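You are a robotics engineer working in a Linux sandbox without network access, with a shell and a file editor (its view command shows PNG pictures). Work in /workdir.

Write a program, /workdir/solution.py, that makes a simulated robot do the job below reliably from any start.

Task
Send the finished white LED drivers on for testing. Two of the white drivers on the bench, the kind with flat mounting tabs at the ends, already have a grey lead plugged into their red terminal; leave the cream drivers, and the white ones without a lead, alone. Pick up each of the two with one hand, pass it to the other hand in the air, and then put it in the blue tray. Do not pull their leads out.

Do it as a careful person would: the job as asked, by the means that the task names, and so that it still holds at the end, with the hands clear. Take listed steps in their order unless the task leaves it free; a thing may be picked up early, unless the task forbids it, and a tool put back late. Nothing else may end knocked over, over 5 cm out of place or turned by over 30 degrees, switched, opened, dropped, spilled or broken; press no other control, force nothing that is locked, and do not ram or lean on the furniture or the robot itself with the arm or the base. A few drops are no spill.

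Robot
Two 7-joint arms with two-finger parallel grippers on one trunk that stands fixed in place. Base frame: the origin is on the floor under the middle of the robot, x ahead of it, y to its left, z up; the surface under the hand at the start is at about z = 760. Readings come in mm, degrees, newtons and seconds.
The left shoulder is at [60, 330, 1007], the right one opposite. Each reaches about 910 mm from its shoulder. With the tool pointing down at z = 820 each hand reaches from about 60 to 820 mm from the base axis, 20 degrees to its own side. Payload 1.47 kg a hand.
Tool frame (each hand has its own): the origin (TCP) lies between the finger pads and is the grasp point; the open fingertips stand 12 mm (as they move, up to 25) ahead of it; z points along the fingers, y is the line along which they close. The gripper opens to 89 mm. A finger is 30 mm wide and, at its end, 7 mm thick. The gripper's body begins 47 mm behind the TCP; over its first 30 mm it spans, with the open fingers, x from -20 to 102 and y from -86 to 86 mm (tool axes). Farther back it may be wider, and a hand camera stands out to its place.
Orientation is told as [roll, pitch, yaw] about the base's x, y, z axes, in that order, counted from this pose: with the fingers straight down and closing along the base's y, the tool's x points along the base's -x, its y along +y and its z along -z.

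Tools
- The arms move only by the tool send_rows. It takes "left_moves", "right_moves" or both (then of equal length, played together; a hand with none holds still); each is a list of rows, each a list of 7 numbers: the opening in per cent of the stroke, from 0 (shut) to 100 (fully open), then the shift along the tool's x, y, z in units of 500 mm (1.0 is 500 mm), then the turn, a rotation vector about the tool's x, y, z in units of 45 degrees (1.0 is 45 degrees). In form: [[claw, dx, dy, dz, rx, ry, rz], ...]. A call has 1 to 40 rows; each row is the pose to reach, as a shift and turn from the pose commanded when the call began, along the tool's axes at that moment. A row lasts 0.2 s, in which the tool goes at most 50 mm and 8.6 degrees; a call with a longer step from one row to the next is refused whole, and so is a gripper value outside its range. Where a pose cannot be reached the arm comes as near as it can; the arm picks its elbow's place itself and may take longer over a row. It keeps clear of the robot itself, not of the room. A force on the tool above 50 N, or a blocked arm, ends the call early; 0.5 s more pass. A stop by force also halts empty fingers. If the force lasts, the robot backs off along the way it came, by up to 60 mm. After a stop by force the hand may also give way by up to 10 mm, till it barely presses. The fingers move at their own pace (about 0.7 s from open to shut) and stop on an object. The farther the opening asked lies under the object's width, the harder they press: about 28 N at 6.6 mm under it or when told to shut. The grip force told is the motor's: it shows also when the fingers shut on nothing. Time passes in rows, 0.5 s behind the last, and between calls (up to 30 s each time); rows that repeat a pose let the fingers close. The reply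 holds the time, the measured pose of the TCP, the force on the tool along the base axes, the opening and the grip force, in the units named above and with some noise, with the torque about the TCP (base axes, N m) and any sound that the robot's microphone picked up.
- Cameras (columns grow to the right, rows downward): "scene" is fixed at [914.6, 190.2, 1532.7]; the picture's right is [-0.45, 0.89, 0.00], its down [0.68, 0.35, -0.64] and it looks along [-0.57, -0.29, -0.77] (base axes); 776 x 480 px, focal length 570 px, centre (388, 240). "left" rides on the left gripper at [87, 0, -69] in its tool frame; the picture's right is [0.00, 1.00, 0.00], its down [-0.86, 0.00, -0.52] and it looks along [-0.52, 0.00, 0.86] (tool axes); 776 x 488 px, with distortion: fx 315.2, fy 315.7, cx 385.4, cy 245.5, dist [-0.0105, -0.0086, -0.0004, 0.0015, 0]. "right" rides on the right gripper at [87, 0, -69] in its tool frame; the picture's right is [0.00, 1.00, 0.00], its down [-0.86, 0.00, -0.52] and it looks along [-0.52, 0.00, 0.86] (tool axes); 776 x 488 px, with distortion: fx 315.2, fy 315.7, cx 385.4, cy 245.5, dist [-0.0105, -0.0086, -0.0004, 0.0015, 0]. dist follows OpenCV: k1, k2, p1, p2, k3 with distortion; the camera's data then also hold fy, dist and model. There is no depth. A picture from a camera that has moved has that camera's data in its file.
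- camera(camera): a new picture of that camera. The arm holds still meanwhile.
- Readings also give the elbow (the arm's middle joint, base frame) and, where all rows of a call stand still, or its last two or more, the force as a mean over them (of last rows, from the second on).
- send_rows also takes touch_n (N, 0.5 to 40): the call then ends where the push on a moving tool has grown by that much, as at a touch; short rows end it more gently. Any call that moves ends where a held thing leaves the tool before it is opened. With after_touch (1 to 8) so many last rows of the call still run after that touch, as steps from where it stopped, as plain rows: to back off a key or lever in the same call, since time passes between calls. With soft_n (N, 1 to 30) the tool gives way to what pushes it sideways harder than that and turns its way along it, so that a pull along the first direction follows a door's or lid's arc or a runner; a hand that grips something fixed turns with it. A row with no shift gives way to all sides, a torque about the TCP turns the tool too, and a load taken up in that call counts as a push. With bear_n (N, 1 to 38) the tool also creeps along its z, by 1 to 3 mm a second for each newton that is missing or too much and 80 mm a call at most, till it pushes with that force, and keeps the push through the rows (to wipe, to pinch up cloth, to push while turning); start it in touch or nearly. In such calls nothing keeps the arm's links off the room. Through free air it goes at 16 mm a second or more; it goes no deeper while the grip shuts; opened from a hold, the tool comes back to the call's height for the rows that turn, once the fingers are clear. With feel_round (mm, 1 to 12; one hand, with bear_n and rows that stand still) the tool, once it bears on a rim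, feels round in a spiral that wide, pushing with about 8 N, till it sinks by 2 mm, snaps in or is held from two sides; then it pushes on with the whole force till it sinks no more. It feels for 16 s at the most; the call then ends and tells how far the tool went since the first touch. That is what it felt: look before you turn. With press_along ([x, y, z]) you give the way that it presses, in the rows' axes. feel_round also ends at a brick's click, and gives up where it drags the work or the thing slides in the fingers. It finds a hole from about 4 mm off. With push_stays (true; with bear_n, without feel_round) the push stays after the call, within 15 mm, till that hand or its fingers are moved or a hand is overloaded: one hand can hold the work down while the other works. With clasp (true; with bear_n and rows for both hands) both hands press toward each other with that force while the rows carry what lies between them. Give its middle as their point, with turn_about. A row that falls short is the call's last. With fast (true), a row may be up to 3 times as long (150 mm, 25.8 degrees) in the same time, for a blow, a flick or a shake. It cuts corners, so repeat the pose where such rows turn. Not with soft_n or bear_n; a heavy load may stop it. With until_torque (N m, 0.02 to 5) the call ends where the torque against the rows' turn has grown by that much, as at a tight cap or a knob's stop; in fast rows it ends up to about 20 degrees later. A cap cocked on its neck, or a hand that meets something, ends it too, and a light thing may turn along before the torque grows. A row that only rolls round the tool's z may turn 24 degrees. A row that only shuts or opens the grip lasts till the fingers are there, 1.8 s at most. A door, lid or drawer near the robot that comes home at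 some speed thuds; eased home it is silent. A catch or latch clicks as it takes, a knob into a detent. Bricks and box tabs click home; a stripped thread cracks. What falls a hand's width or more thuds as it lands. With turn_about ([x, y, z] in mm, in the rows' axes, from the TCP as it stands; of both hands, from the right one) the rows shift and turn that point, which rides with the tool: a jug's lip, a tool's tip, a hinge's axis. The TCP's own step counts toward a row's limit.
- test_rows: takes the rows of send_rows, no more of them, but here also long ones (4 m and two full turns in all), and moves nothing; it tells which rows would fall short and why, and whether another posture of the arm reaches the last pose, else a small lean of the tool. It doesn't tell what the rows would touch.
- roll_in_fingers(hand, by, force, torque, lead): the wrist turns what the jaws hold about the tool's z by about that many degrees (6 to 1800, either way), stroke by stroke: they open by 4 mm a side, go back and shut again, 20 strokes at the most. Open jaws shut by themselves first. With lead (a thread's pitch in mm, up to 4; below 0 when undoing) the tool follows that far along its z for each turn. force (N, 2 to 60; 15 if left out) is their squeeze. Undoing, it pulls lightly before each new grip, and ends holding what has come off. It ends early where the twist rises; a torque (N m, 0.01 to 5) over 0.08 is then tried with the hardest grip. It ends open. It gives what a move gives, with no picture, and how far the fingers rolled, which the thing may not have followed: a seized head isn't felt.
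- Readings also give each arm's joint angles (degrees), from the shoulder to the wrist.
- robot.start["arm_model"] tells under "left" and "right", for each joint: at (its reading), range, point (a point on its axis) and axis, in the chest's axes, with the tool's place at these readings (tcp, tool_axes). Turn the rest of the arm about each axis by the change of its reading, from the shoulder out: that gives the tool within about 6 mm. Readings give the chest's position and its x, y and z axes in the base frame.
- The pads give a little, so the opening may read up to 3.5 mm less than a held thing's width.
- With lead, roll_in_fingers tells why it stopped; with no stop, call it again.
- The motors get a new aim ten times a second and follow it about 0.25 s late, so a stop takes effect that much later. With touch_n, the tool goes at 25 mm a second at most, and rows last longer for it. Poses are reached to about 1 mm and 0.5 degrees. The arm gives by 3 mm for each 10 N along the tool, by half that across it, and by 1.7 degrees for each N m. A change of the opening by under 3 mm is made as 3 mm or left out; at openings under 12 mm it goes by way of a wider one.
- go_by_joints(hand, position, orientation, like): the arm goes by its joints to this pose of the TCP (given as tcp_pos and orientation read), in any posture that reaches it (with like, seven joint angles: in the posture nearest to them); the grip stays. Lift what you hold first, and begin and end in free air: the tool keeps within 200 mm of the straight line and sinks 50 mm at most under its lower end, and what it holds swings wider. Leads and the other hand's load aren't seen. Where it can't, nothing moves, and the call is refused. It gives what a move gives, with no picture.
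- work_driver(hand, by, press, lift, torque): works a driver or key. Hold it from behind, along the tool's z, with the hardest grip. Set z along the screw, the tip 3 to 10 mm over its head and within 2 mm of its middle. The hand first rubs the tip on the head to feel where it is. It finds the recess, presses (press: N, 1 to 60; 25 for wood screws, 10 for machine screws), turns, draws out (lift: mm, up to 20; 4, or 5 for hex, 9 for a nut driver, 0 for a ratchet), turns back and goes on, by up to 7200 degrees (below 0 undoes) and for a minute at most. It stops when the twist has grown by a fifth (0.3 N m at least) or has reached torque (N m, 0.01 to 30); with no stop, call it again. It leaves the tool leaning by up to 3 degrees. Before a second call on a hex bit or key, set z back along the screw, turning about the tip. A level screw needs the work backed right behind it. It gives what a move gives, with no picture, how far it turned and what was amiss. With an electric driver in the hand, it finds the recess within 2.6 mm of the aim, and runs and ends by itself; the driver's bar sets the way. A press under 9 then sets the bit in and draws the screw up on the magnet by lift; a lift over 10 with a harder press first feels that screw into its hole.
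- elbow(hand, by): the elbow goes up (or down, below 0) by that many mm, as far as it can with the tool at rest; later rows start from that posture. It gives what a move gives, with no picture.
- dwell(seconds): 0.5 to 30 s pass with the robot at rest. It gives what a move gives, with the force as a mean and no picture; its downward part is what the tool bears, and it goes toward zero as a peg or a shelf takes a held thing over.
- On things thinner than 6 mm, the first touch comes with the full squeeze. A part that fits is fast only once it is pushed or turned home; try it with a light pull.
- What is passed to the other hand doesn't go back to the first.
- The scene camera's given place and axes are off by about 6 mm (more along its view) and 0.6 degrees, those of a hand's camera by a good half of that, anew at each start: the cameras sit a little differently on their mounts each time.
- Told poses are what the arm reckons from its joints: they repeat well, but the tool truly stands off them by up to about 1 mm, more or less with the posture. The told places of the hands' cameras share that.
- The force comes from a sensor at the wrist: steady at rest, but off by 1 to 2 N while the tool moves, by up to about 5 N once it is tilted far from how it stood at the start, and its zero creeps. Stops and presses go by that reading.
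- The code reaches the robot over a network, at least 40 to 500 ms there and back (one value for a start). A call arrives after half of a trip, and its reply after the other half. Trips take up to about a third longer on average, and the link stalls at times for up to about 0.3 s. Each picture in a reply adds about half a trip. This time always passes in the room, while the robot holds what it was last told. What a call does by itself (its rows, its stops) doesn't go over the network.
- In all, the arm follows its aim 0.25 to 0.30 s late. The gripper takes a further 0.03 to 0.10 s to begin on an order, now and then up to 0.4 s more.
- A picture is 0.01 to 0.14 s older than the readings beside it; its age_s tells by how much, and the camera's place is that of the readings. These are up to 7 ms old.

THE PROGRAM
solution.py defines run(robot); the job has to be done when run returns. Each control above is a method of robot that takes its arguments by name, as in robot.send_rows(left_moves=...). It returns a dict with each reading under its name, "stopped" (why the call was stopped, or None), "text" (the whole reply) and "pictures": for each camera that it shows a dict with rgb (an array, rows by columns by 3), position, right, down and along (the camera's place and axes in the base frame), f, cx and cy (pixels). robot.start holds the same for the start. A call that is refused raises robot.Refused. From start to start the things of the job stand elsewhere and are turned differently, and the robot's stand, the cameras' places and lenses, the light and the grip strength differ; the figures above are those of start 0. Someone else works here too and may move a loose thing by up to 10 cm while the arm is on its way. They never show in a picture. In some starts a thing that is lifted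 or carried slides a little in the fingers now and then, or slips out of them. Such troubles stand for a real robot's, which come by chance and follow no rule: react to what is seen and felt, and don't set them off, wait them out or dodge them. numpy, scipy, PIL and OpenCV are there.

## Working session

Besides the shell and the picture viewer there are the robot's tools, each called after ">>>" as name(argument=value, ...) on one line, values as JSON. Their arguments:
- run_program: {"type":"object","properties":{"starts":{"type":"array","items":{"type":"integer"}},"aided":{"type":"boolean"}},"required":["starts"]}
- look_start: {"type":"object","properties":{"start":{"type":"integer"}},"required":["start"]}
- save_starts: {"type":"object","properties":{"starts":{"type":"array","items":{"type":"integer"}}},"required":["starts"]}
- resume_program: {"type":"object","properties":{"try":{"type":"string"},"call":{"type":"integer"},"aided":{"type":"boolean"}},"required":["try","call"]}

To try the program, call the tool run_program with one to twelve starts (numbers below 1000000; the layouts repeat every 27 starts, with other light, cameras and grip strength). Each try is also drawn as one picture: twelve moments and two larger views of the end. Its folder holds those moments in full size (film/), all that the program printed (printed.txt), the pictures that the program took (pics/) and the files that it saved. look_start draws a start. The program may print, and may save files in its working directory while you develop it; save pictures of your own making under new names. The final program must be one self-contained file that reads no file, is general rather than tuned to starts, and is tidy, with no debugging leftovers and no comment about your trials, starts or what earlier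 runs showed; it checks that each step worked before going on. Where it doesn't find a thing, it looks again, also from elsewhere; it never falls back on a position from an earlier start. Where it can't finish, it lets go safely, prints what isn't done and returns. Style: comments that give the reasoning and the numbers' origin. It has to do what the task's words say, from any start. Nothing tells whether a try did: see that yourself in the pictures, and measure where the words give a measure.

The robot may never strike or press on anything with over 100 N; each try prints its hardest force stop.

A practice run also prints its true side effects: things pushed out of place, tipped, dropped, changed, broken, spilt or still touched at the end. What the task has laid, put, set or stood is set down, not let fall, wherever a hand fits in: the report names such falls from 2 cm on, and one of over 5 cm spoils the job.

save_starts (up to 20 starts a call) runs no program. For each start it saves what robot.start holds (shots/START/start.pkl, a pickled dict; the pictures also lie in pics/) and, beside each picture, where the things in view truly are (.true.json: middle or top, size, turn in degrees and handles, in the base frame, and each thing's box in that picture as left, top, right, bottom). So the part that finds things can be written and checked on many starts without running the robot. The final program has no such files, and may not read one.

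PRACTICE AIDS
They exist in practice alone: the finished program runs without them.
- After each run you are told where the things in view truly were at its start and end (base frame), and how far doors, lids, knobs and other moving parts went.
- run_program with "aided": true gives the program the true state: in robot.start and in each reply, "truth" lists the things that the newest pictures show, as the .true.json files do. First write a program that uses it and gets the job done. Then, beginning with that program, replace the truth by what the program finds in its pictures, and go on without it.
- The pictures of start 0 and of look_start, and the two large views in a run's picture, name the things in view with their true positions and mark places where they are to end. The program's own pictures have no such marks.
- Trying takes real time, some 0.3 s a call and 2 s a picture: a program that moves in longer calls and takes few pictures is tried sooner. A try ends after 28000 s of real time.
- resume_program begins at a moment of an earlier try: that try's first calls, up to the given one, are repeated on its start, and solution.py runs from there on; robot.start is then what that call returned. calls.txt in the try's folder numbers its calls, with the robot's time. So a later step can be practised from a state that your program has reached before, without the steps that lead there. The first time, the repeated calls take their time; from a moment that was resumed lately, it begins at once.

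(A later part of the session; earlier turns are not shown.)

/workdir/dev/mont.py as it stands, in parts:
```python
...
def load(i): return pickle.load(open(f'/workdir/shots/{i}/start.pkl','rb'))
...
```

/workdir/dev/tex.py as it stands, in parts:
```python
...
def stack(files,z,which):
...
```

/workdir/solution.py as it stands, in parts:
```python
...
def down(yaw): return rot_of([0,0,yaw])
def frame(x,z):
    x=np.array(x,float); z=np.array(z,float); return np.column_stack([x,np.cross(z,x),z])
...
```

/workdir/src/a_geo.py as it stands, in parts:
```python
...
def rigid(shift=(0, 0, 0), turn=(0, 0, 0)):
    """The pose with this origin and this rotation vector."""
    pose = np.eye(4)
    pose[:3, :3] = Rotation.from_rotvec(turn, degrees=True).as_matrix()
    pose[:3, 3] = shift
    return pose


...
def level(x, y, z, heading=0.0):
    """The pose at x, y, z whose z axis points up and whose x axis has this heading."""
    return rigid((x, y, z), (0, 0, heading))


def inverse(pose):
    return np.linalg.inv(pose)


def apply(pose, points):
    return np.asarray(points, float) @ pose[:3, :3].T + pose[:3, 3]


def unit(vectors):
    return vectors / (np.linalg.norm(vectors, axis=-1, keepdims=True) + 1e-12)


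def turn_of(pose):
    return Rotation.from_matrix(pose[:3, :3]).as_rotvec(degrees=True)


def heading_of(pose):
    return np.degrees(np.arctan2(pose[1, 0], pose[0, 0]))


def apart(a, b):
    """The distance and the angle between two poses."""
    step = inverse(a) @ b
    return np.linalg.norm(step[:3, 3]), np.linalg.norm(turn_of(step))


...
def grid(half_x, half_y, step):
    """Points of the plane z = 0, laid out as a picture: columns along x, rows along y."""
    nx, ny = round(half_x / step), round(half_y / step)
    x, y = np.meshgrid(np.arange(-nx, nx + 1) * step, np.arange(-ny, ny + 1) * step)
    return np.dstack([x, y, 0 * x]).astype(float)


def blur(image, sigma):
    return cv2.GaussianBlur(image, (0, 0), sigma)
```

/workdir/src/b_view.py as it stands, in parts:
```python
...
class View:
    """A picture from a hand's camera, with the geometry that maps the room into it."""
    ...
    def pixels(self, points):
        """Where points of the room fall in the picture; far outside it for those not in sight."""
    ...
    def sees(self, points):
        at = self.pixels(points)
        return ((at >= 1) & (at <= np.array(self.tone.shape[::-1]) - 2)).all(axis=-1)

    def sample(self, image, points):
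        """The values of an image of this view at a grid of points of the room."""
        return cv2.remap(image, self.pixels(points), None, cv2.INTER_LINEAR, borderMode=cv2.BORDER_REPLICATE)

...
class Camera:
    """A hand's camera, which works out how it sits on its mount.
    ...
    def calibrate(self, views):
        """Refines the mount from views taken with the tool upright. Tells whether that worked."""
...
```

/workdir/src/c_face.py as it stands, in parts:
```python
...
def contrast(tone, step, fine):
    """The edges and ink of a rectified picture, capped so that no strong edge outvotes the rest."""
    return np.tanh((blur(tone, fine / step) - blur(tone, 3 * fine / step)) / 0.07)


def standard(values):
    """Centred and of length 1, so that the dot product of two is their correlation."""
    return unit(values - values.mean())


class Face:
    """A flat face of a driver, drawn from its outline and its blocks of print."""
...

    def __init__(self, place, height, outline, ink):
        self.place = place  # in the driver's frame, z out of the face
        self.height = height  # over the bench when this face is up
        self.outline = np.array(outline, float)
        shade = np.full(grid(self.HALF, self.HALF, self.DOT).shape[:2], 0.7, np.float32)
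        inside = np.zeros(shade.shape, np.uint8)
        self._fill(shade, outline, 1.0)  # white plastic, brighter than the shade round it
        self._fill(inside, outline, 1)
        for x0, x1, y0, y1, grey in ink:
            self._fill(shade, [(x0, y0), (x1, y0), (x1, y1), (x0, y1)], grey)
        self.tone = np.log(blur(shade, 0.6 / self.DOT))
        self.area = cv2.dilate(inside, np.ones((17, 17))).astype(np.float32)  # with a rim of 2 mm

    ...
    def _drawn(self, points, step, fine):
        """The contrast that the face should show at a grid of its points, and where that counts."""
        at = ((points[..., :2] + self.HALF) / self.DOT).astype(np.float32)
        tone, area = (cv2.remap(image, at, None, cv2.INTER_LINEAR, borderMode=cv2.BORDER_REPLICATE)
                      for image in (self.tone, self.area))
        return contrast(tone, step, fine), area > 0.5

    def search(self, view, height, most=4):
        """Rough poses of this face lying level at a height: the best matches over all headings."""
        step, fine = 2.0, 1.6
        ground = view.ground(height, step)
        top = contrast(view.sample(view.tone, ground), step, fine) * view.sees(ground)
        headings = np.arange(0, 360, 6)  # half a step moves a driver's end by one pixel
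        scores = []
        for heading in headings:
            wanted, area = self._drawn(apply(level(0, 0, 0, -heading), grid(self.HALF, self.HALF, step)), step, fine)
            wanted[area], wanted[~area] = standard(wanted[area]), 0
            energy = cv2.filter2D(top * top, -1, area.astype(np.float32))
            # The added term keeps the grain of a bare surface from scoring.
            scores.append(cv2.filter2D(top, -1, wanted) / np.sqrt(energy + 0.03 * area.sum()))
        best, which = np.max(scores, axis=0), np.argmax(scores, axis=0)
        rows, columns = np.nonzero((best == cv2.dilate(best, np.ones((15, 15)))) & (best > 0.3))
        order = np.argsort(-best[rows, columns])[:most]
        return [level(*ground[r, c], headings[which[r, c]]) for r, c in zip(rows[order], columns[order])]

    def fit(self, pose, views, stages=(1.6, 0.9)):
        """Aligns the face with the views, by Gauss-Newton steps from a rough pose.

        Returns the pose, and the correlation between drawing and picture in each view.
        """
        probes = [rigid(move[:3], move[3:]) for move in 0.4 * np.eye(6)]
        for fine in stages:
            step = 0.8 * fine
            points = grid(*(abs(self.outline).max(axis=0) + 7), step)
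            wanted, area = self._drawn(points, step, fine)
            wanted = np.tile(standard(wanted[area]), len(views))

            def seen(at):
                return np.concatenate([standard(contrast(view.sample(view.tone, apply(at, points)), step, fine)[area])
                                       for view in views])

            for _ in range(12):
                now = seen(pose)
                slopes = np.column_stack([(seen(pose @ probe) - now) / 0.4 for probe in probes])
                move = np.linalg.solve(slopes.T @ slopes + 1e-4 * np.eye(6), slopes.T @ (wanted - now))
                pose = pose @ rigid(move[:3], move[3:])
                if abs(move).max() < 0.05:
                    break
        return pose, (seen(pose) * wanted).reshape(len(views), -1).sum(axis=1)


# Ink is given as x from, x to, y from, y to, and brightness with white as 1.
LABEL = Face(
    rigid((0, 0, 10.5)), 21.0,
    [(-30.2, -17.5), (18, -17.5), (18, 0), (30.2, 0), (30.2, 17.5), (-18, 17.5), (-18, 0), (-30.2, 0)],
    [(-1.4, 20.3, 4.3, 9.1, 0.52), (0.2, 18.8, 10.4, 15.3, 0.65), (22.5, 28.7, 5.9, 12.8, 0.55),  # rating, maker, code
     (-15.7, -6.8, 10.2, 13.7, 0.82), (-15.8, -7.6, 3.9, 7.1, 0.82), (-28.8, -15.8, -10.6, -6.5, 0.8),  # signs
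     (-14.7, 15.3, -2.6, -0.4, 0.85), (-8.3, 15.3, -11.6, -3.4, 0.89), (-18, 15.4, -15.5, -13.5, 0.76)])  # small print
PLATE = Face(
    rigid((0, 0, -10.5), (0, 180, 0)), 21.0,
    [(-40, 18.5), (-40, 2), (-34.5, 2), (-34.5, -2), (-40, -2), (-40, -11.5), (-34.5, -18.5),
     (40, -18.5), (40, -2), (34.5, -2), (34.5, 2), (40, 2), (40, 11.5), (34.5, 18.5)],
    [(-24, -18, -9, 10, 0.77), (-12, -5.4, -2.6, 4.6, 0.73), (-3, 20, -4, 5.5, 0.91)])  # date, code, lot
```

```bash
cd /workdir; python3 - <<'E'
s=open('src/c_face.py').read()
a=s.index('    def fit(self'); b=s.index('# Ink is given')
s=s[:a]+'''    def fit(self, pose, view):
        """Aligns the face with the view, by Gauss-Newton steps from a pose right to about 3 mm.

        Returns the pose, and the correlation between drawing and picture there.
        """
        probes = [rigid(move[:3], move[3:]) for move in 0.4 * np.eye(6)]
        for fine in (1.6, 0.9):
            step = 0.8 * fine
            points = grid(*(abs(self.outline).max(axis=0) + 7), step)
            wanted, area = self._drawn(points, step, fine)
            wanted = standard(wanted[area])

            def seen(at):
                return standard(contrast(view.sample(view.tone, apply(at, points)), step, fine)[area])

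            for _ in range(12):
                now = seen(pose)
                slopes = np.column_stack([(seen(pose @ probe) - now) / 0.4 for probe in probes])
                move = np.linalg.solve(slopes.T @ slopes + 1e-4 * np.eye(6), slopes.T @ (wanted - now))
                pose = pose @ rigid(move[:3], move[3:])
                if abs(move).max() < 0.05:
                    break
            match = float(seen(pose) @ wanted)
            if match < 0.5:
                break
        return pose, match


'''+s[b:]
s=s.replace('''    def __init__(self, place, height, outline, ink):
        self.place = place  # in the driver's frame, z out of the face
        self.height = height  # over the bench when this face is up
''','''    def __init__(self, place, grip, outline, ink):
        self.place = place  # in the driver's frame, z out of the face
        self.grip = grip  # the pose, in the driver's frame, of a tool that comes from this side
        self.height = 2 * np.linalg.norm(place[:3, 3])  # over the bench when this face is up
''')
s=s.replace('''# Ink is given as x from, x to, y from, y to, and brightness with white as 1.
LABEL = Face(
    rigid((0, 0, 10.5)), 21.0,''','''# Ink is given as x from, x to, y from, y to, and brightness with white as 1.
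# The two grips lie side by side: 33 mm leaves 3 mm between fingers 30 mm wide, and the finger at
# x = 11 ends 5 mm short of the lead. Fingertips reach 23 mm past the TCP, so from 14.5 mm they
# stop 2 mm short of the far face. The hand's camera is over the end away from the lead.
LABEL = Face(
    rigid((0, 0, 10.5)), frame((-1, 0, 0), (0, 0, -1), (11, 0, 14.5)),''')
s=s.replace('''    rigid((0, 0, -10.5), (0, 180, 0)), 21.0,''','''    rigid((0, 0, -10.5), (0, 180, 0)), frame((-1, 0, 0), (0, 0, 1), (-22, 0, -14.5)),''')
s=s.replace("(best > 0.3))","(best > 0.35))")
open('src/c_face.py','w').write(s)
E
cat > src/d_find.py <<'E'
HOUSING = box((-40, 40), (-18.5, 18.5), (-10.5, 10.5))  # round the housing and its tabs


def trace_lead(pose, view):
    """Follows a cable from the red terminal of a driver at this pose.

    Returns how clearly the weakest quarter of it stands out (a step in log brightness), and its
    course in the driver's frame. The lead is stiff, so a parabola describes it.
    """
    along = np.linspace(0.1, 0.9, 40)
    slant, bend = (a.reshape(-1, 1) for a in np.meshgrid(np.arange(-45, 46, 2.5), np.arange(-30, 31, 2.5)))
    courses = np.stack(np.broadcast_arrays(33 + slant * along + bend * along ** 2, -14 - 94 * along, 0.0), axis=-1)
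    points = apply(pose, courses.reshape(-1, 1, 3) + np.outer(np.arange(-4, 4.1), (1, 0, 0)))
    points = points.reshape(len(courses), -1, 3)
    profiles = view.sample(view.tone, points).reshape(len(courses), 4, -1, 9).mean(axis=2)
    # Second differences answer to a line of 4 mm, but not to the even slope of a shadow.
    lines = abs(2 * profiles[..., 2:-2] - profiles[..., :-4] - profiles[..., 4:]).max(axis=2) / 2
    clear = np.where(view.sees(points).all(axis=1), lines.min(axis=1), 0)
    return float(clear.max()), courses[np.argmax(clear)]


class Sighting:
    """A driver as one view shows it."""

    def __init__(self, face, rough, view):
        """Fits the face from a rough pose of it."""
        self.face, self.view = face, view
        fitted, self.match = face.fit(rough, view)
        self.pose = fitted @ inverse(face.place)
        self.centre = self.pose[:3, 3]
        self.tilt = np.degrees(np.arccos(np.clip(fitted[2, 2], -1, 1)))
        # A driver's face correlates at 0.8 to 0.9 with its drawing, other things at under 0.55.
        self.real = self.match > 0.68
        self.lead, self.course = trace_lead(self.pose, view) if self.real else (0.0, None)

    @property
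    def wired(self):
        return self.lead > 0.05  # a cable gives 0.06 to 0.2, bare or scratched bench up to 0.03

    def away(self, other):
        return np.linalg.norm(self.centre - other.centre)


def sight_drivers(views, faces, lifts=(0,)):
    """The drivers that lie with one of these faces up, this far above the bench; wired ones first."""
    seen = [Sighting(face, rough, view) for view, face, lift in itertools.product(views, faces, lifts)
            for rough in face.search(view, BENCH + face.height + lift)]
    drivers = []
    for sighting in sorted((s for s in seen if s.real), key=lambda s: (not s.wired, -s.match)):
        if all(sighting.away(known) > 30 for known in drivers):
            drivers.append(sighting)
    return drivers


def free_shift(sighting, tray):
    """A short way to slide a driver so that both fingers find bare bench beside it (base frame)."""
    step, view = 2.0, sighting.view
    flat = level(*sighting.centre[:2], BENCH + 5, heading_of(sighting.pose))
    points = grid(110, 110, step)
    ground = apply(flat, points)
    busy = np.maximum(abs(contrast(view.sample(view.tone, ground), step, 1.4)) - 0.25, 0)  # edges, less the grain

    # The driver, its shadow and its lead go along with it, so they are not in the way.
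    own = np.zeros(view.tone.shape, np.uint8)
    body = view.pixels(apply(sighting.pose, HOUSING * (1.08, 1.15, 1)))
    cv2.fillConvexPoly(own, cv2.convexHull(body).astype(np.int32), 1)
    cable = sighting.course[:, None] + [(-7, 0, 0), (7, 0, 0)]
    cv2.fillPoly(own, [view.pixels(apply(sighting.pose, np.vstack([cable[:, 0], cable[::-1, 1]]))).astype(np.int32)], 1)
    busy[view.sample(own, ground) > 0] = 0
    busy[abs(outside_tray(tray, ground) + 3) < 7] = 1  # the tray's wall

    x, y = points[..., 0], points[..., 1]
    fingers = (abs(x - sighting.face.grip[0, 3]) < 19) & (abs(abs(y) - 25) < 8)
    housing = (abs(x) < 41) & (abs(y) < 19)
    length = np.hypot(x, y)
    cost = cv2.filter2D(busy.astype(np.float32), -1, 3.0 * fingers + housing) + 0.3 * length
    cost[(length < 8) | (length > 40)] = np.inf
    return flat[:3, :3] @ points[np.unravel_index(np.argmin(cost), cost.shape)]


# ------------------------------------------------------------------ the tray
# Its frame lies on the bench under its middle, with x along the longer side.

TRAY_HALF = np.array([100.0, 75.0])  # at the rim, outside; measured as the drivers were
TRAY_RIM, TRAY_FLOOR = 40.0, 3.0
TRAY_HULL = np.vstack([box((inset - x, x - inset), (inset - y, y - inset), (z,))
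                       for x, y in (TRAY_HALF - (4, 0), TRAY_HALF - (0, 4))  # rounded corners
                       for z, inset in ((0, 3), (TRAY_RIM, 0))])  # the walls lean out by 3 mm


def outside_tray(tray, points):
    """How far the points lie outside the tray's outline, seen from above; below 0 is inside."""
    return (abs(apply(inverse(tray), points)[..., :2]) - TRAY_HALF).max(axis=-1)


def tray_evidence(view):
    """For each pixel: 1 for the tray's blue, -1 for other things, 0 where the hand may hide it."""
    _, green, blue = np.moveaxis(np.log(blur(view.rgb, 1.0) + 10), 2, 0)
    cast = np.median((blue - green)[view.tone >= np.percentile(view.tone, 90)])  # the brightest tenth is white
    # Log blue over green is 0.25 or more on the tray, and 0.1 at most on the bench and the teal floor.
    evidence = np.clip((blue - green - cast - 0.17) / 0.06, -1, 1)
    hidden = evidence[int(view.centre[1] + 0.08 * view.focal[1]):]  # from the fingertips' row down
    hidden[hidden < 0] = 0
    return evidence


def find_tray(views, guess=None):
    """The tray's pose, or None if the views don't show it (near the guess, if there is one)."""
    evidence = [tray_evidence(view) for view in views]
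    if guess is None:
        step = 5.0
        ground = apply(level(500, 0, BENCH + TRAY_RIM / 2), grid(450, 750, step))  # all that the arms reach
        votes = sum(view.sample(e, ground) * view.sees(ground) for view, e in zip(views, evidence))
        votes = np.clip(votes, -1, 1).astype(np.float32)
        headings = np.arange(0, 180, 10)
        outs = [outside_tray(level(0, 0, 0, heading), grid(160, 160, step)) for heading in headings]
        scores = [cv2.filter2D(votes, -1, (out < 0) - 0.5 * ((out > 10) & (out < 35))) for out in outs]
        which, row, column = np.unravel_index(np.argmax(scores), np.shape(scores))
        guess = level(*ground[row, column, :2], BENCH, headings[which])

    def outlines(place):
        for view, e in zip(views, evidence):
            corners = view.pixels(apply(level(place[0], place[1], BENCH, place[2]), TRAY_HULL))
            if (corners > -1e3).all():
                hull = np.round(cv2.convexHull(corners) * 16).astype(np.int32)
                yield e, cv2.fillConvexPoly(np.zeros(e.shape, np.uint8), hull, 255, cv2.LINE_AA, 4)

    first = np.array([*guess[:2, 3], heading_of(guess)])
    place = minimize(lambda at: -sum(np.vdot(e, inside) for e, inside in outlines(at)), first, method="Nelder-Mead",
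                     options={"initial_simplex": first + np.vstack([(0, 0, 0), np.diag([10, 10, 6])]),
                              "xatol": 0.2, "fatol": np.inf}).x

    # The outline must be blue but for what lies in it, and a band round it must not be.
    blue = other = beyond = 0
    for e, inside in outlines(place):
        band = cv2.dilate(inside, np.ones((27, 27))) > cv2.dilate(inside, np.ones((11, 11)))
        blue += (e[inside > 0] > 0).sum()
        other += (e[inside > 0] < 0).sum()
        beyond += (e[band] > 0).sum()
    if blue > 5000 and other < 0.5 * blue and beyond < 0.015 * blue:
        return level(place[0], place[1], BENCH, place[2])
    return None


E
cat > src/e_arms.py <<'E'
# ------------------------------------------------------------------ the arms

DOWN = np.diag([-1.0, 1.0, -1.0, 1.0])  # the tool at orientation [0, 0, 0]

# Openings in per cent of the 89 mm stroke.
SHUT_ON = 35  # 31 mm: 5 mm under a driver's width presses with some 25 N
BESIDE = 50  # 44.5 mm: 4 mm to spare on each side, yet narrow enough to get between loose leads
WIDE = 62  # 55 mm, for the pass in the air, where nothing is in the way
HELD_WIDTH = (33.5, 39.0)  # a driver reads 35.5 to 37 mm; more means that something else is caught too


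class Trouble(Exception):
    """A step has not worked."""


def upright(x, y, z, yaw):
    """The tool pointing straight down."""
    return level(x, y, z, yaw) @ DOWN


def yaw_and_lean(pose):
    """Splits a tool's orientation into a yaw while it points down, and then a lean from there."""
    axis = np.cross((0, 0, -1), pose[:3, 2])
    lean = unit(axis) * np.degrees(np.arctan2(np.linalg.norm(axis), -pose[2, 2]))
    return heading_of(rigid(turn=-lean) @ pose @ DOWN), lean


class Arm:
    """One arm: its readings, its camera and what it holds."""

    def __init__(self, name, side):
        self.name, self.side = name, side
        self.camera = Camera()
        self.opening = 100
        self.load = None  # the pose of a held driver in the tool's frame
        self.face = None  # the face of it that is turned to this hand

    def read(self, reply):
        self.pose = rigid(reply[self.name + "_tcp_pos"])
        self.pose[:3, :3] = Rotation.from_euler("xyz", reply[self.name + "_orientation"], degrees=True).as_matrix()
        self.pose = self.pose @ DOWN
        self.width = reply[self.name + "_gripper_width"]
        self.wrist = reply[self.name + "_joint angles"][6]

    @property
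    def gripping(self):
        return HELD_WIDTH[0] < self.width < HELD_WIDTH[1]

    def from_shoulder(self, point):
        """The way from the shoulder to a point, seen from above: ahead, and inward."""
        return np.array([point[0] - 60, 330 - self.side * point[1]])

    def reaches(self, point):
        """Whether the upright tool gets there: the arm gives out at 690 mm, less the grip's offset."""
        return np.linalg.norm(self.from_shoulder(point)) < 665

    def twist(self, point, yaw):
        """About the angle of the last joint for this yaw at this point; it turns to 175 either way."""
        ahead, inward = self.from_shoulder(point)
        return self.side * yaw + np.degrees(np.arctan2(inward, ahead)) - 181

    def path(self, goal):
        """A straight way to the goal that turns the wrist within its range.

        Returns the pose as a function of the share done, and the way's length and turn.
        """
        begin, end = self.pose[:3, 3], goal[:3, 3]
        (yaw0, lean0), (yaw1, lean1) = yaw_and_lean(self.pose), yaw_and_lean(goal)
        yaw0 += self.side * 360 * round((self.wrist - self.twist(begin, yaw0)) / 360)
        if apart(self.pose, goal)[1] < 30:  # the elbow makes up for a little beyond the range
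            yaw1 += 360 * round((yaw0 - yaw1) / 360)
        else:
            yaw1 -= self.side * 360 * round(self.twist(end, yaw1) / 360)

        def pose_at(share):
            return (rigid(begin + share * (end - begin), lean0 + share * (lean1 - lean0))
                    @ upright(0, 0, 0, yaw0 + share * (yaw1 - yaw0)))

        return pose_at, np.linalg.norm(end - begin), np.hypot(yaw1 - yaw0, np.linalg.norm(lean1 - lean0))


class Body:
    """Moves the two arms, and notices when a move fails or a held driver is gone."""

    def __init__(self, robot):
        self.robot = robot
        self.arms = Arm("left", 1), Arm("right", -1)
        self.read(robot.start)

    def read(self, reply):
        for arm in self.arms:
            arm.read(reply)
        for arm in self.arms:
            if arm.load is not None and arm.width < HELD_WIDTH[0]:
                arm.load = None
                raise Trouble(f"the driver slipped out of the {arm.name} hand")

    def look(self, arm):
        return View(self.robot.camera(camera=arm.name)["pictures"][arm.name], arm.camera)

    def grip(self, arm, opening):
        arm.opening = opening
        self.read(self.robot.send_rows(**{arm.name + "_moves": [[opening, 0, 0, 0, 0, 0, 0]] * 3}))

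    def move(self, goals, pace=35.0, touch=None):
        """Takes each arm to its goal, at so many mm a row. Tells whether a touch ended the move."""
        for _ in range(2):  # a second go after a stop for no lasting reason, or to make up a shortfall
            stopped = self._follow(goals, pace, touch)
            if stopped and "as much as was asked" in stopped:
                return True
            misses = {arm: apart(arm.pose, goal) for arm, goal in goals.items()}
            short = [arm for arm, (gap, angle) in misses.items() if gap > 3 or angle > 2.5]
            if not short:
                return False
            if stopped and "left the tool" not in stopped:
                break
        raise Trouble(f"the {short[0].name} arm did not get where it should ({stopped or 'out of reach'})")

    def _follow(self, goals, pace, touch):
        paths = {arm: arm.path(goal) for arm, goal in goals.items()}
        # A row may turn by 8.6 degrees, and a call's rotation vectors must stay under half a turn.
        count = int(np.ceil(max(max(length / pace, turn / 7.5, 1) for _, length, turn in paths.values())))
        shares = np.append(np.arange(1, count + 1) / count, 1.0)
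        for part in np.array_split(shares, -(-len(shares) // 22)):
            call = {"touch_n": touch} if touch else {}
            for arm, (pose_at, _, _) in paths.items():
                steps = [inverse(pose_at(part[0] - 1 / count)) @ pose_at(share) for share in part]
                call[arm.name + "_moves"] = [[arm.opening, *(s[:3, 3] / 500).tolist(), *(turn_of(s) / 45).tolist()]
                                             for s in steps]
            reply = self.robot.send_rows(**call)
            self.read(reply)
            if reply["stopped"]:
                return reply["stopped"]
        return None


E
cat > src/f_job.py <<'E'
# ------------------------------------------------------------------ the job

CARRY = BENCH + 190  # TCP height for travel: what hangs from the hand clears stacks 125 mm tall
PASS = BENCH + 220  # for the pass: the lead hangs down by 140 mm, over a rim 40 mm high


def back(pose, distance):
    """The tool's pose drawn back along its fingers."""
    return pose @ rigid((0, 0, -distance))


def raised(pose, height):
    """The pose moved straight up or down to this height."""
    return rigid((0, 0, height - pose[2, 3])) @ pose


class Driver:
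    """One of the two drivers that are to be sent on."""

    def __init__(self, seen):
        self.seen = seen  # its latest sighting
        self.passed = False


class Job(Body):
    def __init__(self, robot):
        super().__init__(robot)
        self.drivers = []
        self.tray = None

    def other(self, arm):
        return self.arms[arm is self.arms[0]]

    # ---- looking

    def survey(self, spots):
        """Looks at a spot of the bench with each of these arms, from three sides."""
        views = {arm: [self.look(arm)] if not arm.camera.pairs else [] for arm in spots}
        yaws = (0, 90, 180) if min(arm.wrist for arm in spots) < -60 else (180, 90, 0)
        for arm in spots:
            arm.opening = 100
        for yaw in yaws:
            self.move({arm: upright(x, y, PASS, arm.side * yaw) for arm, (x, y) in spots.items()})
            for arm in spots:
                views[arm].append(self.look(arm))
        for arm in spots:
            arm.camera.calibrate(views[arm])
        return [view for arm in spots for view in views[arm][-3:]]

    def sweeps(self):
        """Views of the bench, from further places each time that more are asked for."""
        for x, y in ((520, 200), (620, 330), (450, 450), (420, 170)):
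            yield self.survey({arm: (x, arm.side * y) for arm in self.arms})

    def find_all(self):
        views, wired = [], []
        for fresh in self.sweeps():
            views += fresh
            self.tray = find_tray(views)
            wired = [s for s in sight_drivers(views, [LABEL]) if s.wired]
            if len(wired) < 2:
                wired = [s for s in sight_drivers(views, [LABEL, PLATE], (0, 20)) if s.wired]
            if len(wired) >= 2 and self.tray is not None:
                break
        if self.tray is None or not wired:
            raise Trouble("the blue tray was not found" if wired else "no wired driver was found")
        wired = sorted(wired, key=lambda s: -s.lead)[:2]
        # The one nearer the tray goes first, so that the other is not carried over it.
        self.drivers = [Driver(s) for s in sorted(wired, key=lambda s: np.linalg.norm(s.centre - self.tray[:3, 3]))]
        self.giver, self.taker = self.arms[::1 if wired[0].centre[1] > self.tray[1, 3] else -1]

    def tell_apart(self, driver, sightings):
        """Of these sightings, the wired one nearest to where this driver was, leaving out the other driver."""
        wired = [s for s in sightings if s.wired]
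        for other in self.drivers:
            nearest = min(wired, key=other.seen.away, default=None)
            if other is not driver and nearest and nearest.away(other.seen) < 25:
                wired.remove(nearest)
        return min(wired, key=driver.seen.away, default=None)

    def look_again(self, arm, driver, expected=None):
        """A fresh sighting of a driver that should lie under the hand."""
        view, face = self.look(arm), driver.seen.face
        seen = Sighting(face, (driver.seen.pose if expected is None else expected) @ face.place, view)
        if not seen.real:
            seen = self.tell_apart(driver, sight_drivers([view], [LABEL, PLATE]))
        if seen is None:
            raise Trouble("the driver is not where it was")
        driver.seen = seen
        return seen

    def find_again(self, driver, spot):
        """Looks for a driver, first round this spot and then all over the bench."""
        arm = self.arms[bool(spot[1] < 0)]
        self.park(self.other(arm))
        spot = np.clip(spot[:2], (400, -450), (620, 450))

        def rounds():
            yield self.survey({arm: spot})
            yield from self.sweeps()

        for views in rounds():
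            self.tray = find_tray(views) if find_tray(views) is not None else self.tray
            for lifts in ((0,), (18, 36)):  # on the bench, or else propped up on something
                seen = self.tell_apart(driver, sight_drivers(views, [LABEL, PLATE], lifts))
                if seen:
                    driver.seen = seen
                    return
        raise Trouble("a driver that was lost could not be found again")

    def in_tray(self, driver):
        corners = apply(driver.seen.pose, HOUSING)
        return outside_tray(self.tray, corners).max() < 0 and driver.seen.centre[2] < BENCH + TRAY_RIM - 10

    # ---- moving

    def rise(self, *arms):
        low = {arm: raised(arm.pose, CARRY) for arm in arms if arm.pose[2, 3] < CARRY - 5}
        if low:
            self.move(low)

    def parking(self, arm):
        return upright(400, arm.side * 400, PASS + 20, 180)

    def park(self, arm):
        if apart(arm.pose, self.parking(arm))[0] > 5:
            self.rise(arm)
            self.move({arm: self.parking(arm)})

    def grasp_of(self, seen):
        """The tool's pose for gripping a driver as it lies."""
        top = seen.pose @ seen.face.place
        if seen.tilt < 7:  # one view gives tilt to 4 degrees and height to 3 mm: within that, it lies flat
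            floor = BENCH + (TRAY_FLOOR if outside_tray(self.tray, seen.centre) < 0 else 0)
            height = top[2, 3] if top[2, 3] > floor + seen.face.height + 4 else floor + seen.face.height
            top = level(*top[:2, 3], height, heading_of(top))
        return top @ inverse(seen.face.place) @ seen.face.grip

    def close_in(self, arm, driver):
        """Brings the open hand to just over a driver, by looking and correcting in turn."""
        arm.opening = BESIDE
        for distance in (110, 40):
            for _ in range(4):
                grasp = self.grasp_of(driver.seen)
                goal = back(grasp, distance)
                if np.linalg.norm(goal[:2, 3] - arm.pose[:2, 3]) > 12 or apart(goal, arm.pose)[1] > 12:
                    self.rise(arm)
                    self.move({arm: raised(goal, CARRY)})
                    self.move({arm: back(grasp, 110)})
                if self.move({arm: goal}, touch=5 if distance < 110 else None):
                    raise Trouble("something stands in the way of the hand")
                seen = self.look_again(arm, driver)
                gap, angle = apart(grasp, self.grasp_of(seen))
                if gap < 10 and angle < 10:
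                    break
            else:
                raise Trouble("the driver does not keep its place")
            if distance == 110:
                overview = seen
        return overview

    def pick(self, arm, driver):
        """Takes a driver off the bench with a deep grip, and lifts it."""
        self.park(self.other(arm))
        for _ in range(4):
            overview = self.close_in(arm, driver)
            grasp = self.grasp_of(driver.seen)
            self.move({arm: back(grasp, 30)})
            self.move({arm: grasp}, touch=3)
            short = -apply(inverse(grasp), arm.pose[:3, 3])[2]
            if short > 13:  # the fingers are not 6 mm down the sides
                raise Trouble("there is no room for the fingers beside the driver")
            if short > 1:
                self.move({arm: back(arm.pose, 1 if short < 3.5 else 2)})  # off what they touched
            self.grip(arm, SHUT_ON)
            if arm.gripping and short < 3.5:
                arm.load, arm.face = inverse(arm.pose) @ grasp @ inverse(driver.seen.face.grip), driver.seen.face
                self.rise(arm)
                return
            # A finger has come down on something low. A shallow grip would not last, but it will
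            # do to slide the driver clear.
            shift = rigid(free_shift(overview, self.tray))
            self.move({arm: rigid((0, 0, 1)) @ shift @ arm.pose}, pace=5)
            self.grip(arm, BESIDE)
            self.move({arm: back(arm.pose, 100)})
            self.look_again(arm, driver, shift @ driver.seen.pose)
        raise Trouble("no firm grip on the driver")

    def feel_load(self, arm):
        """Looks how the driver sits in the hand now: it may have slid out along the fingers."""
        view = self.look(arm)
        best = max((Sighting(arm.face, arm.pose @ rigid((0, 0, slid)) @ arm.load @ arm.face.place, view)
                    for slid in (0, 4, 8)), key=lambda s: s.match)
        if best.real:
            # The jaws leave it free only to shift along x and z and to pitch about y.
            change = inverse(arm.pose) @ best.pose @ inverse(arm.load)
            middle = inverse(arm.pose) @ best.pose
            arm.load = rigid(turn=(0, turn_of(change)[1], 0)) @ arm.load
            arm.load[:3, 3] = middle[0, 3], 0, middle[2, 3]

    def hand_over(self, driver):
        """Passes the driver in the air, with the hands level and face to face."""
        giver, taker = self.giver, self.taker
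        x, y = np.clip((giver.pose[:2, 3] + self.tray[:2, 3]) / 2, (480, -60), (540, 60))  # where both arms are at ease
        offer = frame((1, 0, 0), (0, -giver.side, 0), (x, y, PASS))
        facing = offer @ rigid(turn=(180, 0, 0))
        taker.opening = WIDE
        self.move({giver: upright(x, y + giver.side * 60, PASS, 180), taker: upright(x, y + taker.side * 250, PASS, 180)})
        other_face = PLATE if giver.face is LABEL else LABEL
        beside = giver.face.grip[0, 3] - other_face.grip[0, 3]
        self.move({giver: offer, taker: facing @ rigid((beside, 0, -100))})
        self.feel_load(giver)
        depth = apply(giver.load, other_face.grip[:3, 3])[2]
        take = giver.pose @ rigid((beside, 0, depth), (180, 0, 0))
        self.move({taker: back(take, 30)})
        if self.move({taker: take}, touch=5):
            raise Trouble("the taking hand met something")
        self.grip(taker, SHUT_ON)
        if not taker.gripping:
            raise Trouble("the taking hand got no grip")
        taker.load, taker.face = inverse(taker.pose) @ giver.pose @ giver.load, other_face
        giver.load = None
        self.grip(giver, WIDE)
        driver.passed = True
        self.move({giver: back(giver.pose, 100)})
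        self.move({giver: upright(x - 30, y + giver.side * 250, PASS + 20, 180),
                   taker: upright(x, y + taker.side * 120, PASS, 180)})

    def slots(self, face):
        """The two poses of a driver in the tray: across its ends, each lead running along it.

        45 mm from the middle leaves room for a finger at the wall and for the lead's 135 mm; 8 mm
        toward the red end lets each lead pass the tab of the other driver.
        """
        flip = rigid() if face is LABEL else rigid(turn=(0, 180, 0))
        return [self.tray @ level(0, 0, TRAY_FLOOR + 10.5, heading) @ flip @ rigid((8, 45, 0)) for heading in (90, 270)]

    def place(self, driver):
        """Sets the held driver down in the tray."""
        arm = self.taker
        inside = [d.seen.centre for d in self.drivers if d is not driver and self.in_tray(d)]

        def cost(slot):
            crowding = sum(max(0, 80 - np.linalg.norm(slot[:3, 3] - centre)) for centre in inside)
            return 10 * crowding + arm.path(slot @ inverse(arm.load))[2]

        for _ in range(4):
            slot = min(self.slots(arm.face), key=cost)
            release = slot @ inverse(arm.load)
            self.rise(arm)
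            self.move({arm: upright(*self.tray[:2, 3], CARRY, yaw_and_lean(release)[0])})
            view = self.look(arm)
            tray = find_tray([view])
            if tray is None:
                raise Trouble("the tray is not where it was")
            moved = np.linalg.norm(tray[:3, 3] - self.tray[:3, 3]) > 15
            change = tray @ inverse(self.tray)
            if abs(heading_of(change)) > 90:
                change = tray @ level(0, 0, 0, 180) @ inverse(self.tray)
            self.tray = change @ self.tray
            inside = [apply(change, centre) for centre in inside]
            if moved:
                continue
            slot = change @ slot
            release = slot @ inverse(arm.load)
            self.move({arm: raised(release, release[2, 3] + 60)})
            tray = find_tray([self.look(arm)], self.tray)
            if tray is not None and apart(tray, self.tray)[0] < 8:
                break
        else:
            raise Trouble("the tray does not keep its place")
        self.set_down(arm, release)
        driver.seen.face = arm.face
        self.look_again(arm, driver, slot)

    def set_down(self, arm, release):
        """Lowers the held driver till it bears, lets go and lifts the hand off."""
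        self.move({arm: raised(release, release[2, 3] + 16)})
        self.move({arm: raised(release, release[2, 3] - 8)}, touch=2.5)
        arm.load = None
        self.grip(arm, BESIDE)
        self.move({arm: back(arm.pose, 120)})

    def deliver(self, driver):
        for _ in range(6):
            try:
                if self.taker.load is None:
                    if driver.passed and self.in_tray(driver):
                        return True
                    if driver.passed and self.taker.reaches(driver.seen.centre):
                        self.pick(self.taker, driver)
                    else:
                        driver.passed = False
                        self.pick(self.giver, driver)
                        self.hand_over(driver)
                self.place(driver)
                if self.in_tray(driver):
                    return True
            except Trouble as trouble:
                print("Trouble:", trouble)
                self.regroup(driver)
        return False

    def regroup(self, driver):
        busy = [arm for arm in self.arms if arm.opening != 100 and apart(arm.pose, self.parking(arm))[0] > 5]
        arm = self.taker if driver.passed else self.giver
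        spot = arm.pose[:3, 3].copy()
        for arm in self.arms:
            if arm.load is None and arm.opening < BESIDE:
                self.grip(arm, BESIDE)
        self.move({arm: back(arm.pose, 60) for arm in busy})
        self.rise(*self.arms)
        self.move({arm: self.parking(arm) for arm in self.arms})
        self.find_again(driver, spot)


def run(robot):
    job = Job(robot)
    try:
        job.find_all()
        for driver in job.drivers:
            print(job.deliver(driver))
        job.park(job.taker)
    except Trouble as trouble:
        print("Not done:", trouble)
E
cat > dev/spy.py <<'E'


# ---- DEV ONLY
import pickle, time as _time, traceback
_run = run
_log = lambda *a: open('log.txt', 'a').write(' '.join(str(x) for x in a) + '\n')
_say = print
def print(*a): _log('PRINT', *a); _say(*a)
def _r(x, n=1): return np.round(np.asarray(x, float), n).tolist()
class Spy:
    def __init__(s, robot): s.r = robot; s.start = robot.start; s.Refused = robot.Refused; s.last = robot.start; s.n = 0; s.calls = 0; s.job = None; s.truth = None
    def where(s): return '>'.join(f.name for f in traceback.extract_stack() if f.name in vars(Job) or f.name in ('grip',))
    def camera(s, camera):
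        r = s.r.camera(camera=camera); s.calls += 1; s.truth = r.get('truth')
        arm = s.job.arms[camera == 'right']
        pickle.dump(dict(r, state={k: v for k, v in s.last.items() if k not in ('pictures', 'arm_model')}, mount=arm.camera.mount, where=s.where(), tray=s.job.tray), open(f'{s.n:02d}_{camera[0]}.pkl', 'wb'))
        _log(f'#{s.calls} pic {s.n:02d}_{camera[0]}', s.where()); s.n += 1
        return r
    def __getattr__(s, name):
        def call(**k):
            w = s.where(); r = getattr(s.r, name)(**k); s.calls += 1
            if name == 'test_rows': return r
            s.last = r
            hs = [h for h in ('left', 'right') if h + '_moves' in k or k.get('hand') == h]
            _log(f'#{s.calls} t={r["time"]}', name[:4], w, *[f'{h[0]}{_r(r[h+"_tcp_pos"])}{_r(r[h+"_orientation"],0)} w{r[h+"_gripper_width"]} J{[int(j) for j in r[h+"_joint angles"]]}' for h in hs], (r['stopped'] or '')[:90])
            if 'sabotage' in globals(): r = s.last = sabotage(s, w, r) or r
            return r
        return call
_S = Sighting.__init__
def _si(self, face, rough, view):
    _S(self, face, rough, view)
    if self.match > 0.55:
        ts = [t for t in (SPY.truth or []) if t['name'] == 'wired flanged led driver']
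        t = min(ts, key=lambda t: np.linalg.norm(t['centre'] - self.centre), default=None)
        _log('     seen', [k for k, v in globals().items() if v is face][0], _r(self.centre), 'hd', round(heading_of(self.pose)), 'tilt', round(self.tilt), 'm', round(self.match, 2), 'lead', round(self.lead, 2), 'err', t and _r(self.centre - t['centre']))
Sighting.__init__ = _si
_ft = find_tray
def find_tray(views, guess=None):
    t = _ft(views, guess); _log('     tray', None if t is None else (_r(t[:2, 3]), round(heading_of(t), 1))); return t
_J = Job.__init__
def _ji(self, robot): SPY.job = self; _J(self, robot)
Job.__init__ = _ji
def run(robot):
    global SPY
    SPY = Spy(robot); t = _time.process_time()
    try: _run(SPY)
    except Exception: _log(traceback.format_exc()); raise
    _log('END cpu', round(_time.process_time() - t))
E
cat > build.sh <<'E'
#!/bin/bash
# ./build.sh [dev files appended...]
cd /workdir; cat src/[a-z]_*.py "$@" > solution.py; python3 -c "import ast;ast.parse(open('/workdir/solution.py').read())" && wc -l solution.py
E
chmod +x build.sh; ./build.sh dev/spy.py
```

```text
960 solution.py
```

>>> run_program(starts=[3], aided=true)

```text
start 3: the program ran to its end; ended at 143 s after 85 calls; force stops 0; side effects: none; picture: runs/011_start3/film.png
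truly, at the start (base frame, mm): wired flanged led driver middle [455.0, 127.0, 770.0], turned -137.0 degrees; tray wired top [497.0, -221.0, 763.0], turned -112.0 degrees; wired flanged led driver middle [532.0, 222.0, 770.0], turned 147.0 degrees; terminal release button middle [443.0, 153.0, 775.0], slid to -0.0 (shut 0.0, open 2.0); output lead middle [452.0, 166.0, 772.0], turned -137.0 degrees; lead cable middle [472.0, 195.0, 772.0], turned to 1.6 degrees (shut 0.0, open 75.0); lead plug middle [462.0, 86.0, 769.0], turned to -1.4 degrees (shut 0.0, open 75.0); lead plug middle [492.0, 144.0, 764.0], turned to -0.9 degrees (shut 0.0, open 75.0); lead cable middle [511.0, 105.0, 767.0], turned to -1.2 degrees (shut 0.0, open 75.0); lead cable middle [448.0, 74.0, 762.0], turned to -0.6 degrees (shut 0.0, open 75.0); lead plug middle [453.0, 64.0, 766.0], turned to -0.2 degrees (shut 0.0, open 75.0); lead cable middle [499.0, 90.0, 765.0], turned to -0.2 degrees (shut 0.0, open 75.0); output lead middle [486.0, 88.0, 762.0], turned -68.0 degrees; flanged led driver middle [555.0, 302.0, 833.0], turned 27.0 degrees; lead plug middle [482.0, 55.0, 768.0], turned to -0.5 degrees (shut 0.0, open 75.0); lead cable middle [523.0, 88.0, 768.0], turned to -1.0 degrees (shut 0.0, open 75.0)
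truly, at the end (base frame, mm): wired flanged led driver middle [508.0, -177.0, 774.0], turned 67.0 degrees; tray wired top [498.0, -221.0, 763.0], turned -113.0 degrees; wired flanged led driver middle [486.0, -266.0, 774.0], turned -113.0 degrees; flanged led driver middle [584.0, 335.0, 874.0], turned 30.0 degrees; flanged led driver middle [555.0, 302.0, 833.0], turned 27.0 degrees; flanged led driver middle [583.0, 337.0, 853.0], turned 30.0 degrees; flanged led driver middle [553.0, 305.0, 812.0], turned 28.0 degrees; flanged led driver middle [620.0, 350.0, 874.0], turned 30.0 degrees; flanged led driver middle [583.0, 336.0, 833.0], turned 30.0 degrees; flanged led driver middle [618.0, 353.0, 853.0], turned 29.0 degrees; flanged led driver middle [554.0, 303.0, 791.0], turned 28.0 degrees; flanged led driver middle [582.0, 338.0, 812.0], turned 31.0 degrees; flanged led driver middle [616.0, 356.0, 833.0], turned 29.0 degrees; flanged led driver middle [664.0, 356.0, 874.0], turned 28.0 degrees; flanged led driver middle [555.0, 302.0, 770.0], turned 28.0 degrees; flanged led driver middle [583.0, 336.0, 791.0], turned 30.0 degrees
truly, parts that move: terminal release button slides from 0 (shut) to 2 (open) mm: -0 at the start, -0 to -0 on the way, -0 at the end; lead cable turns from 0 (shut) to 75 (open) degrees: 1.6 at the start, 1.6 to 1.6 on the way, 1.6 at the end; lead plug turns from 0 (shut) to 75 (open) degrees: -1.4 at the start, -1.4 to -1.4 on the way, -1.4 at the end; lead plug turns from 0 (shut) to 75 (open) degrees: -0.9 at the start, -0.9 to 0.2 on the way, 0.1 at the end; lead cable turns from 0 (shut) to 75 (open) degrees: -1.2 at the start, -1.2 to -1.2 on the way, -1.2 at the end; lead cable turns from 0 (shut) to 75 (open) degrees: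 -0.6 at the start, -0.6 to -0.6 on the way, -0.6 at the end; lead plug turns from 0 (shut) to 75 (open) degrees: -0.2 at the start, -0.2 to -0.2 on the way, -0.2 at the end; lead cable turns from 0 (shut) to 75 (open) degrees: -0.2 at the start, -0.2 to -0.2 on the way, -0.2 at the end
True
True
```

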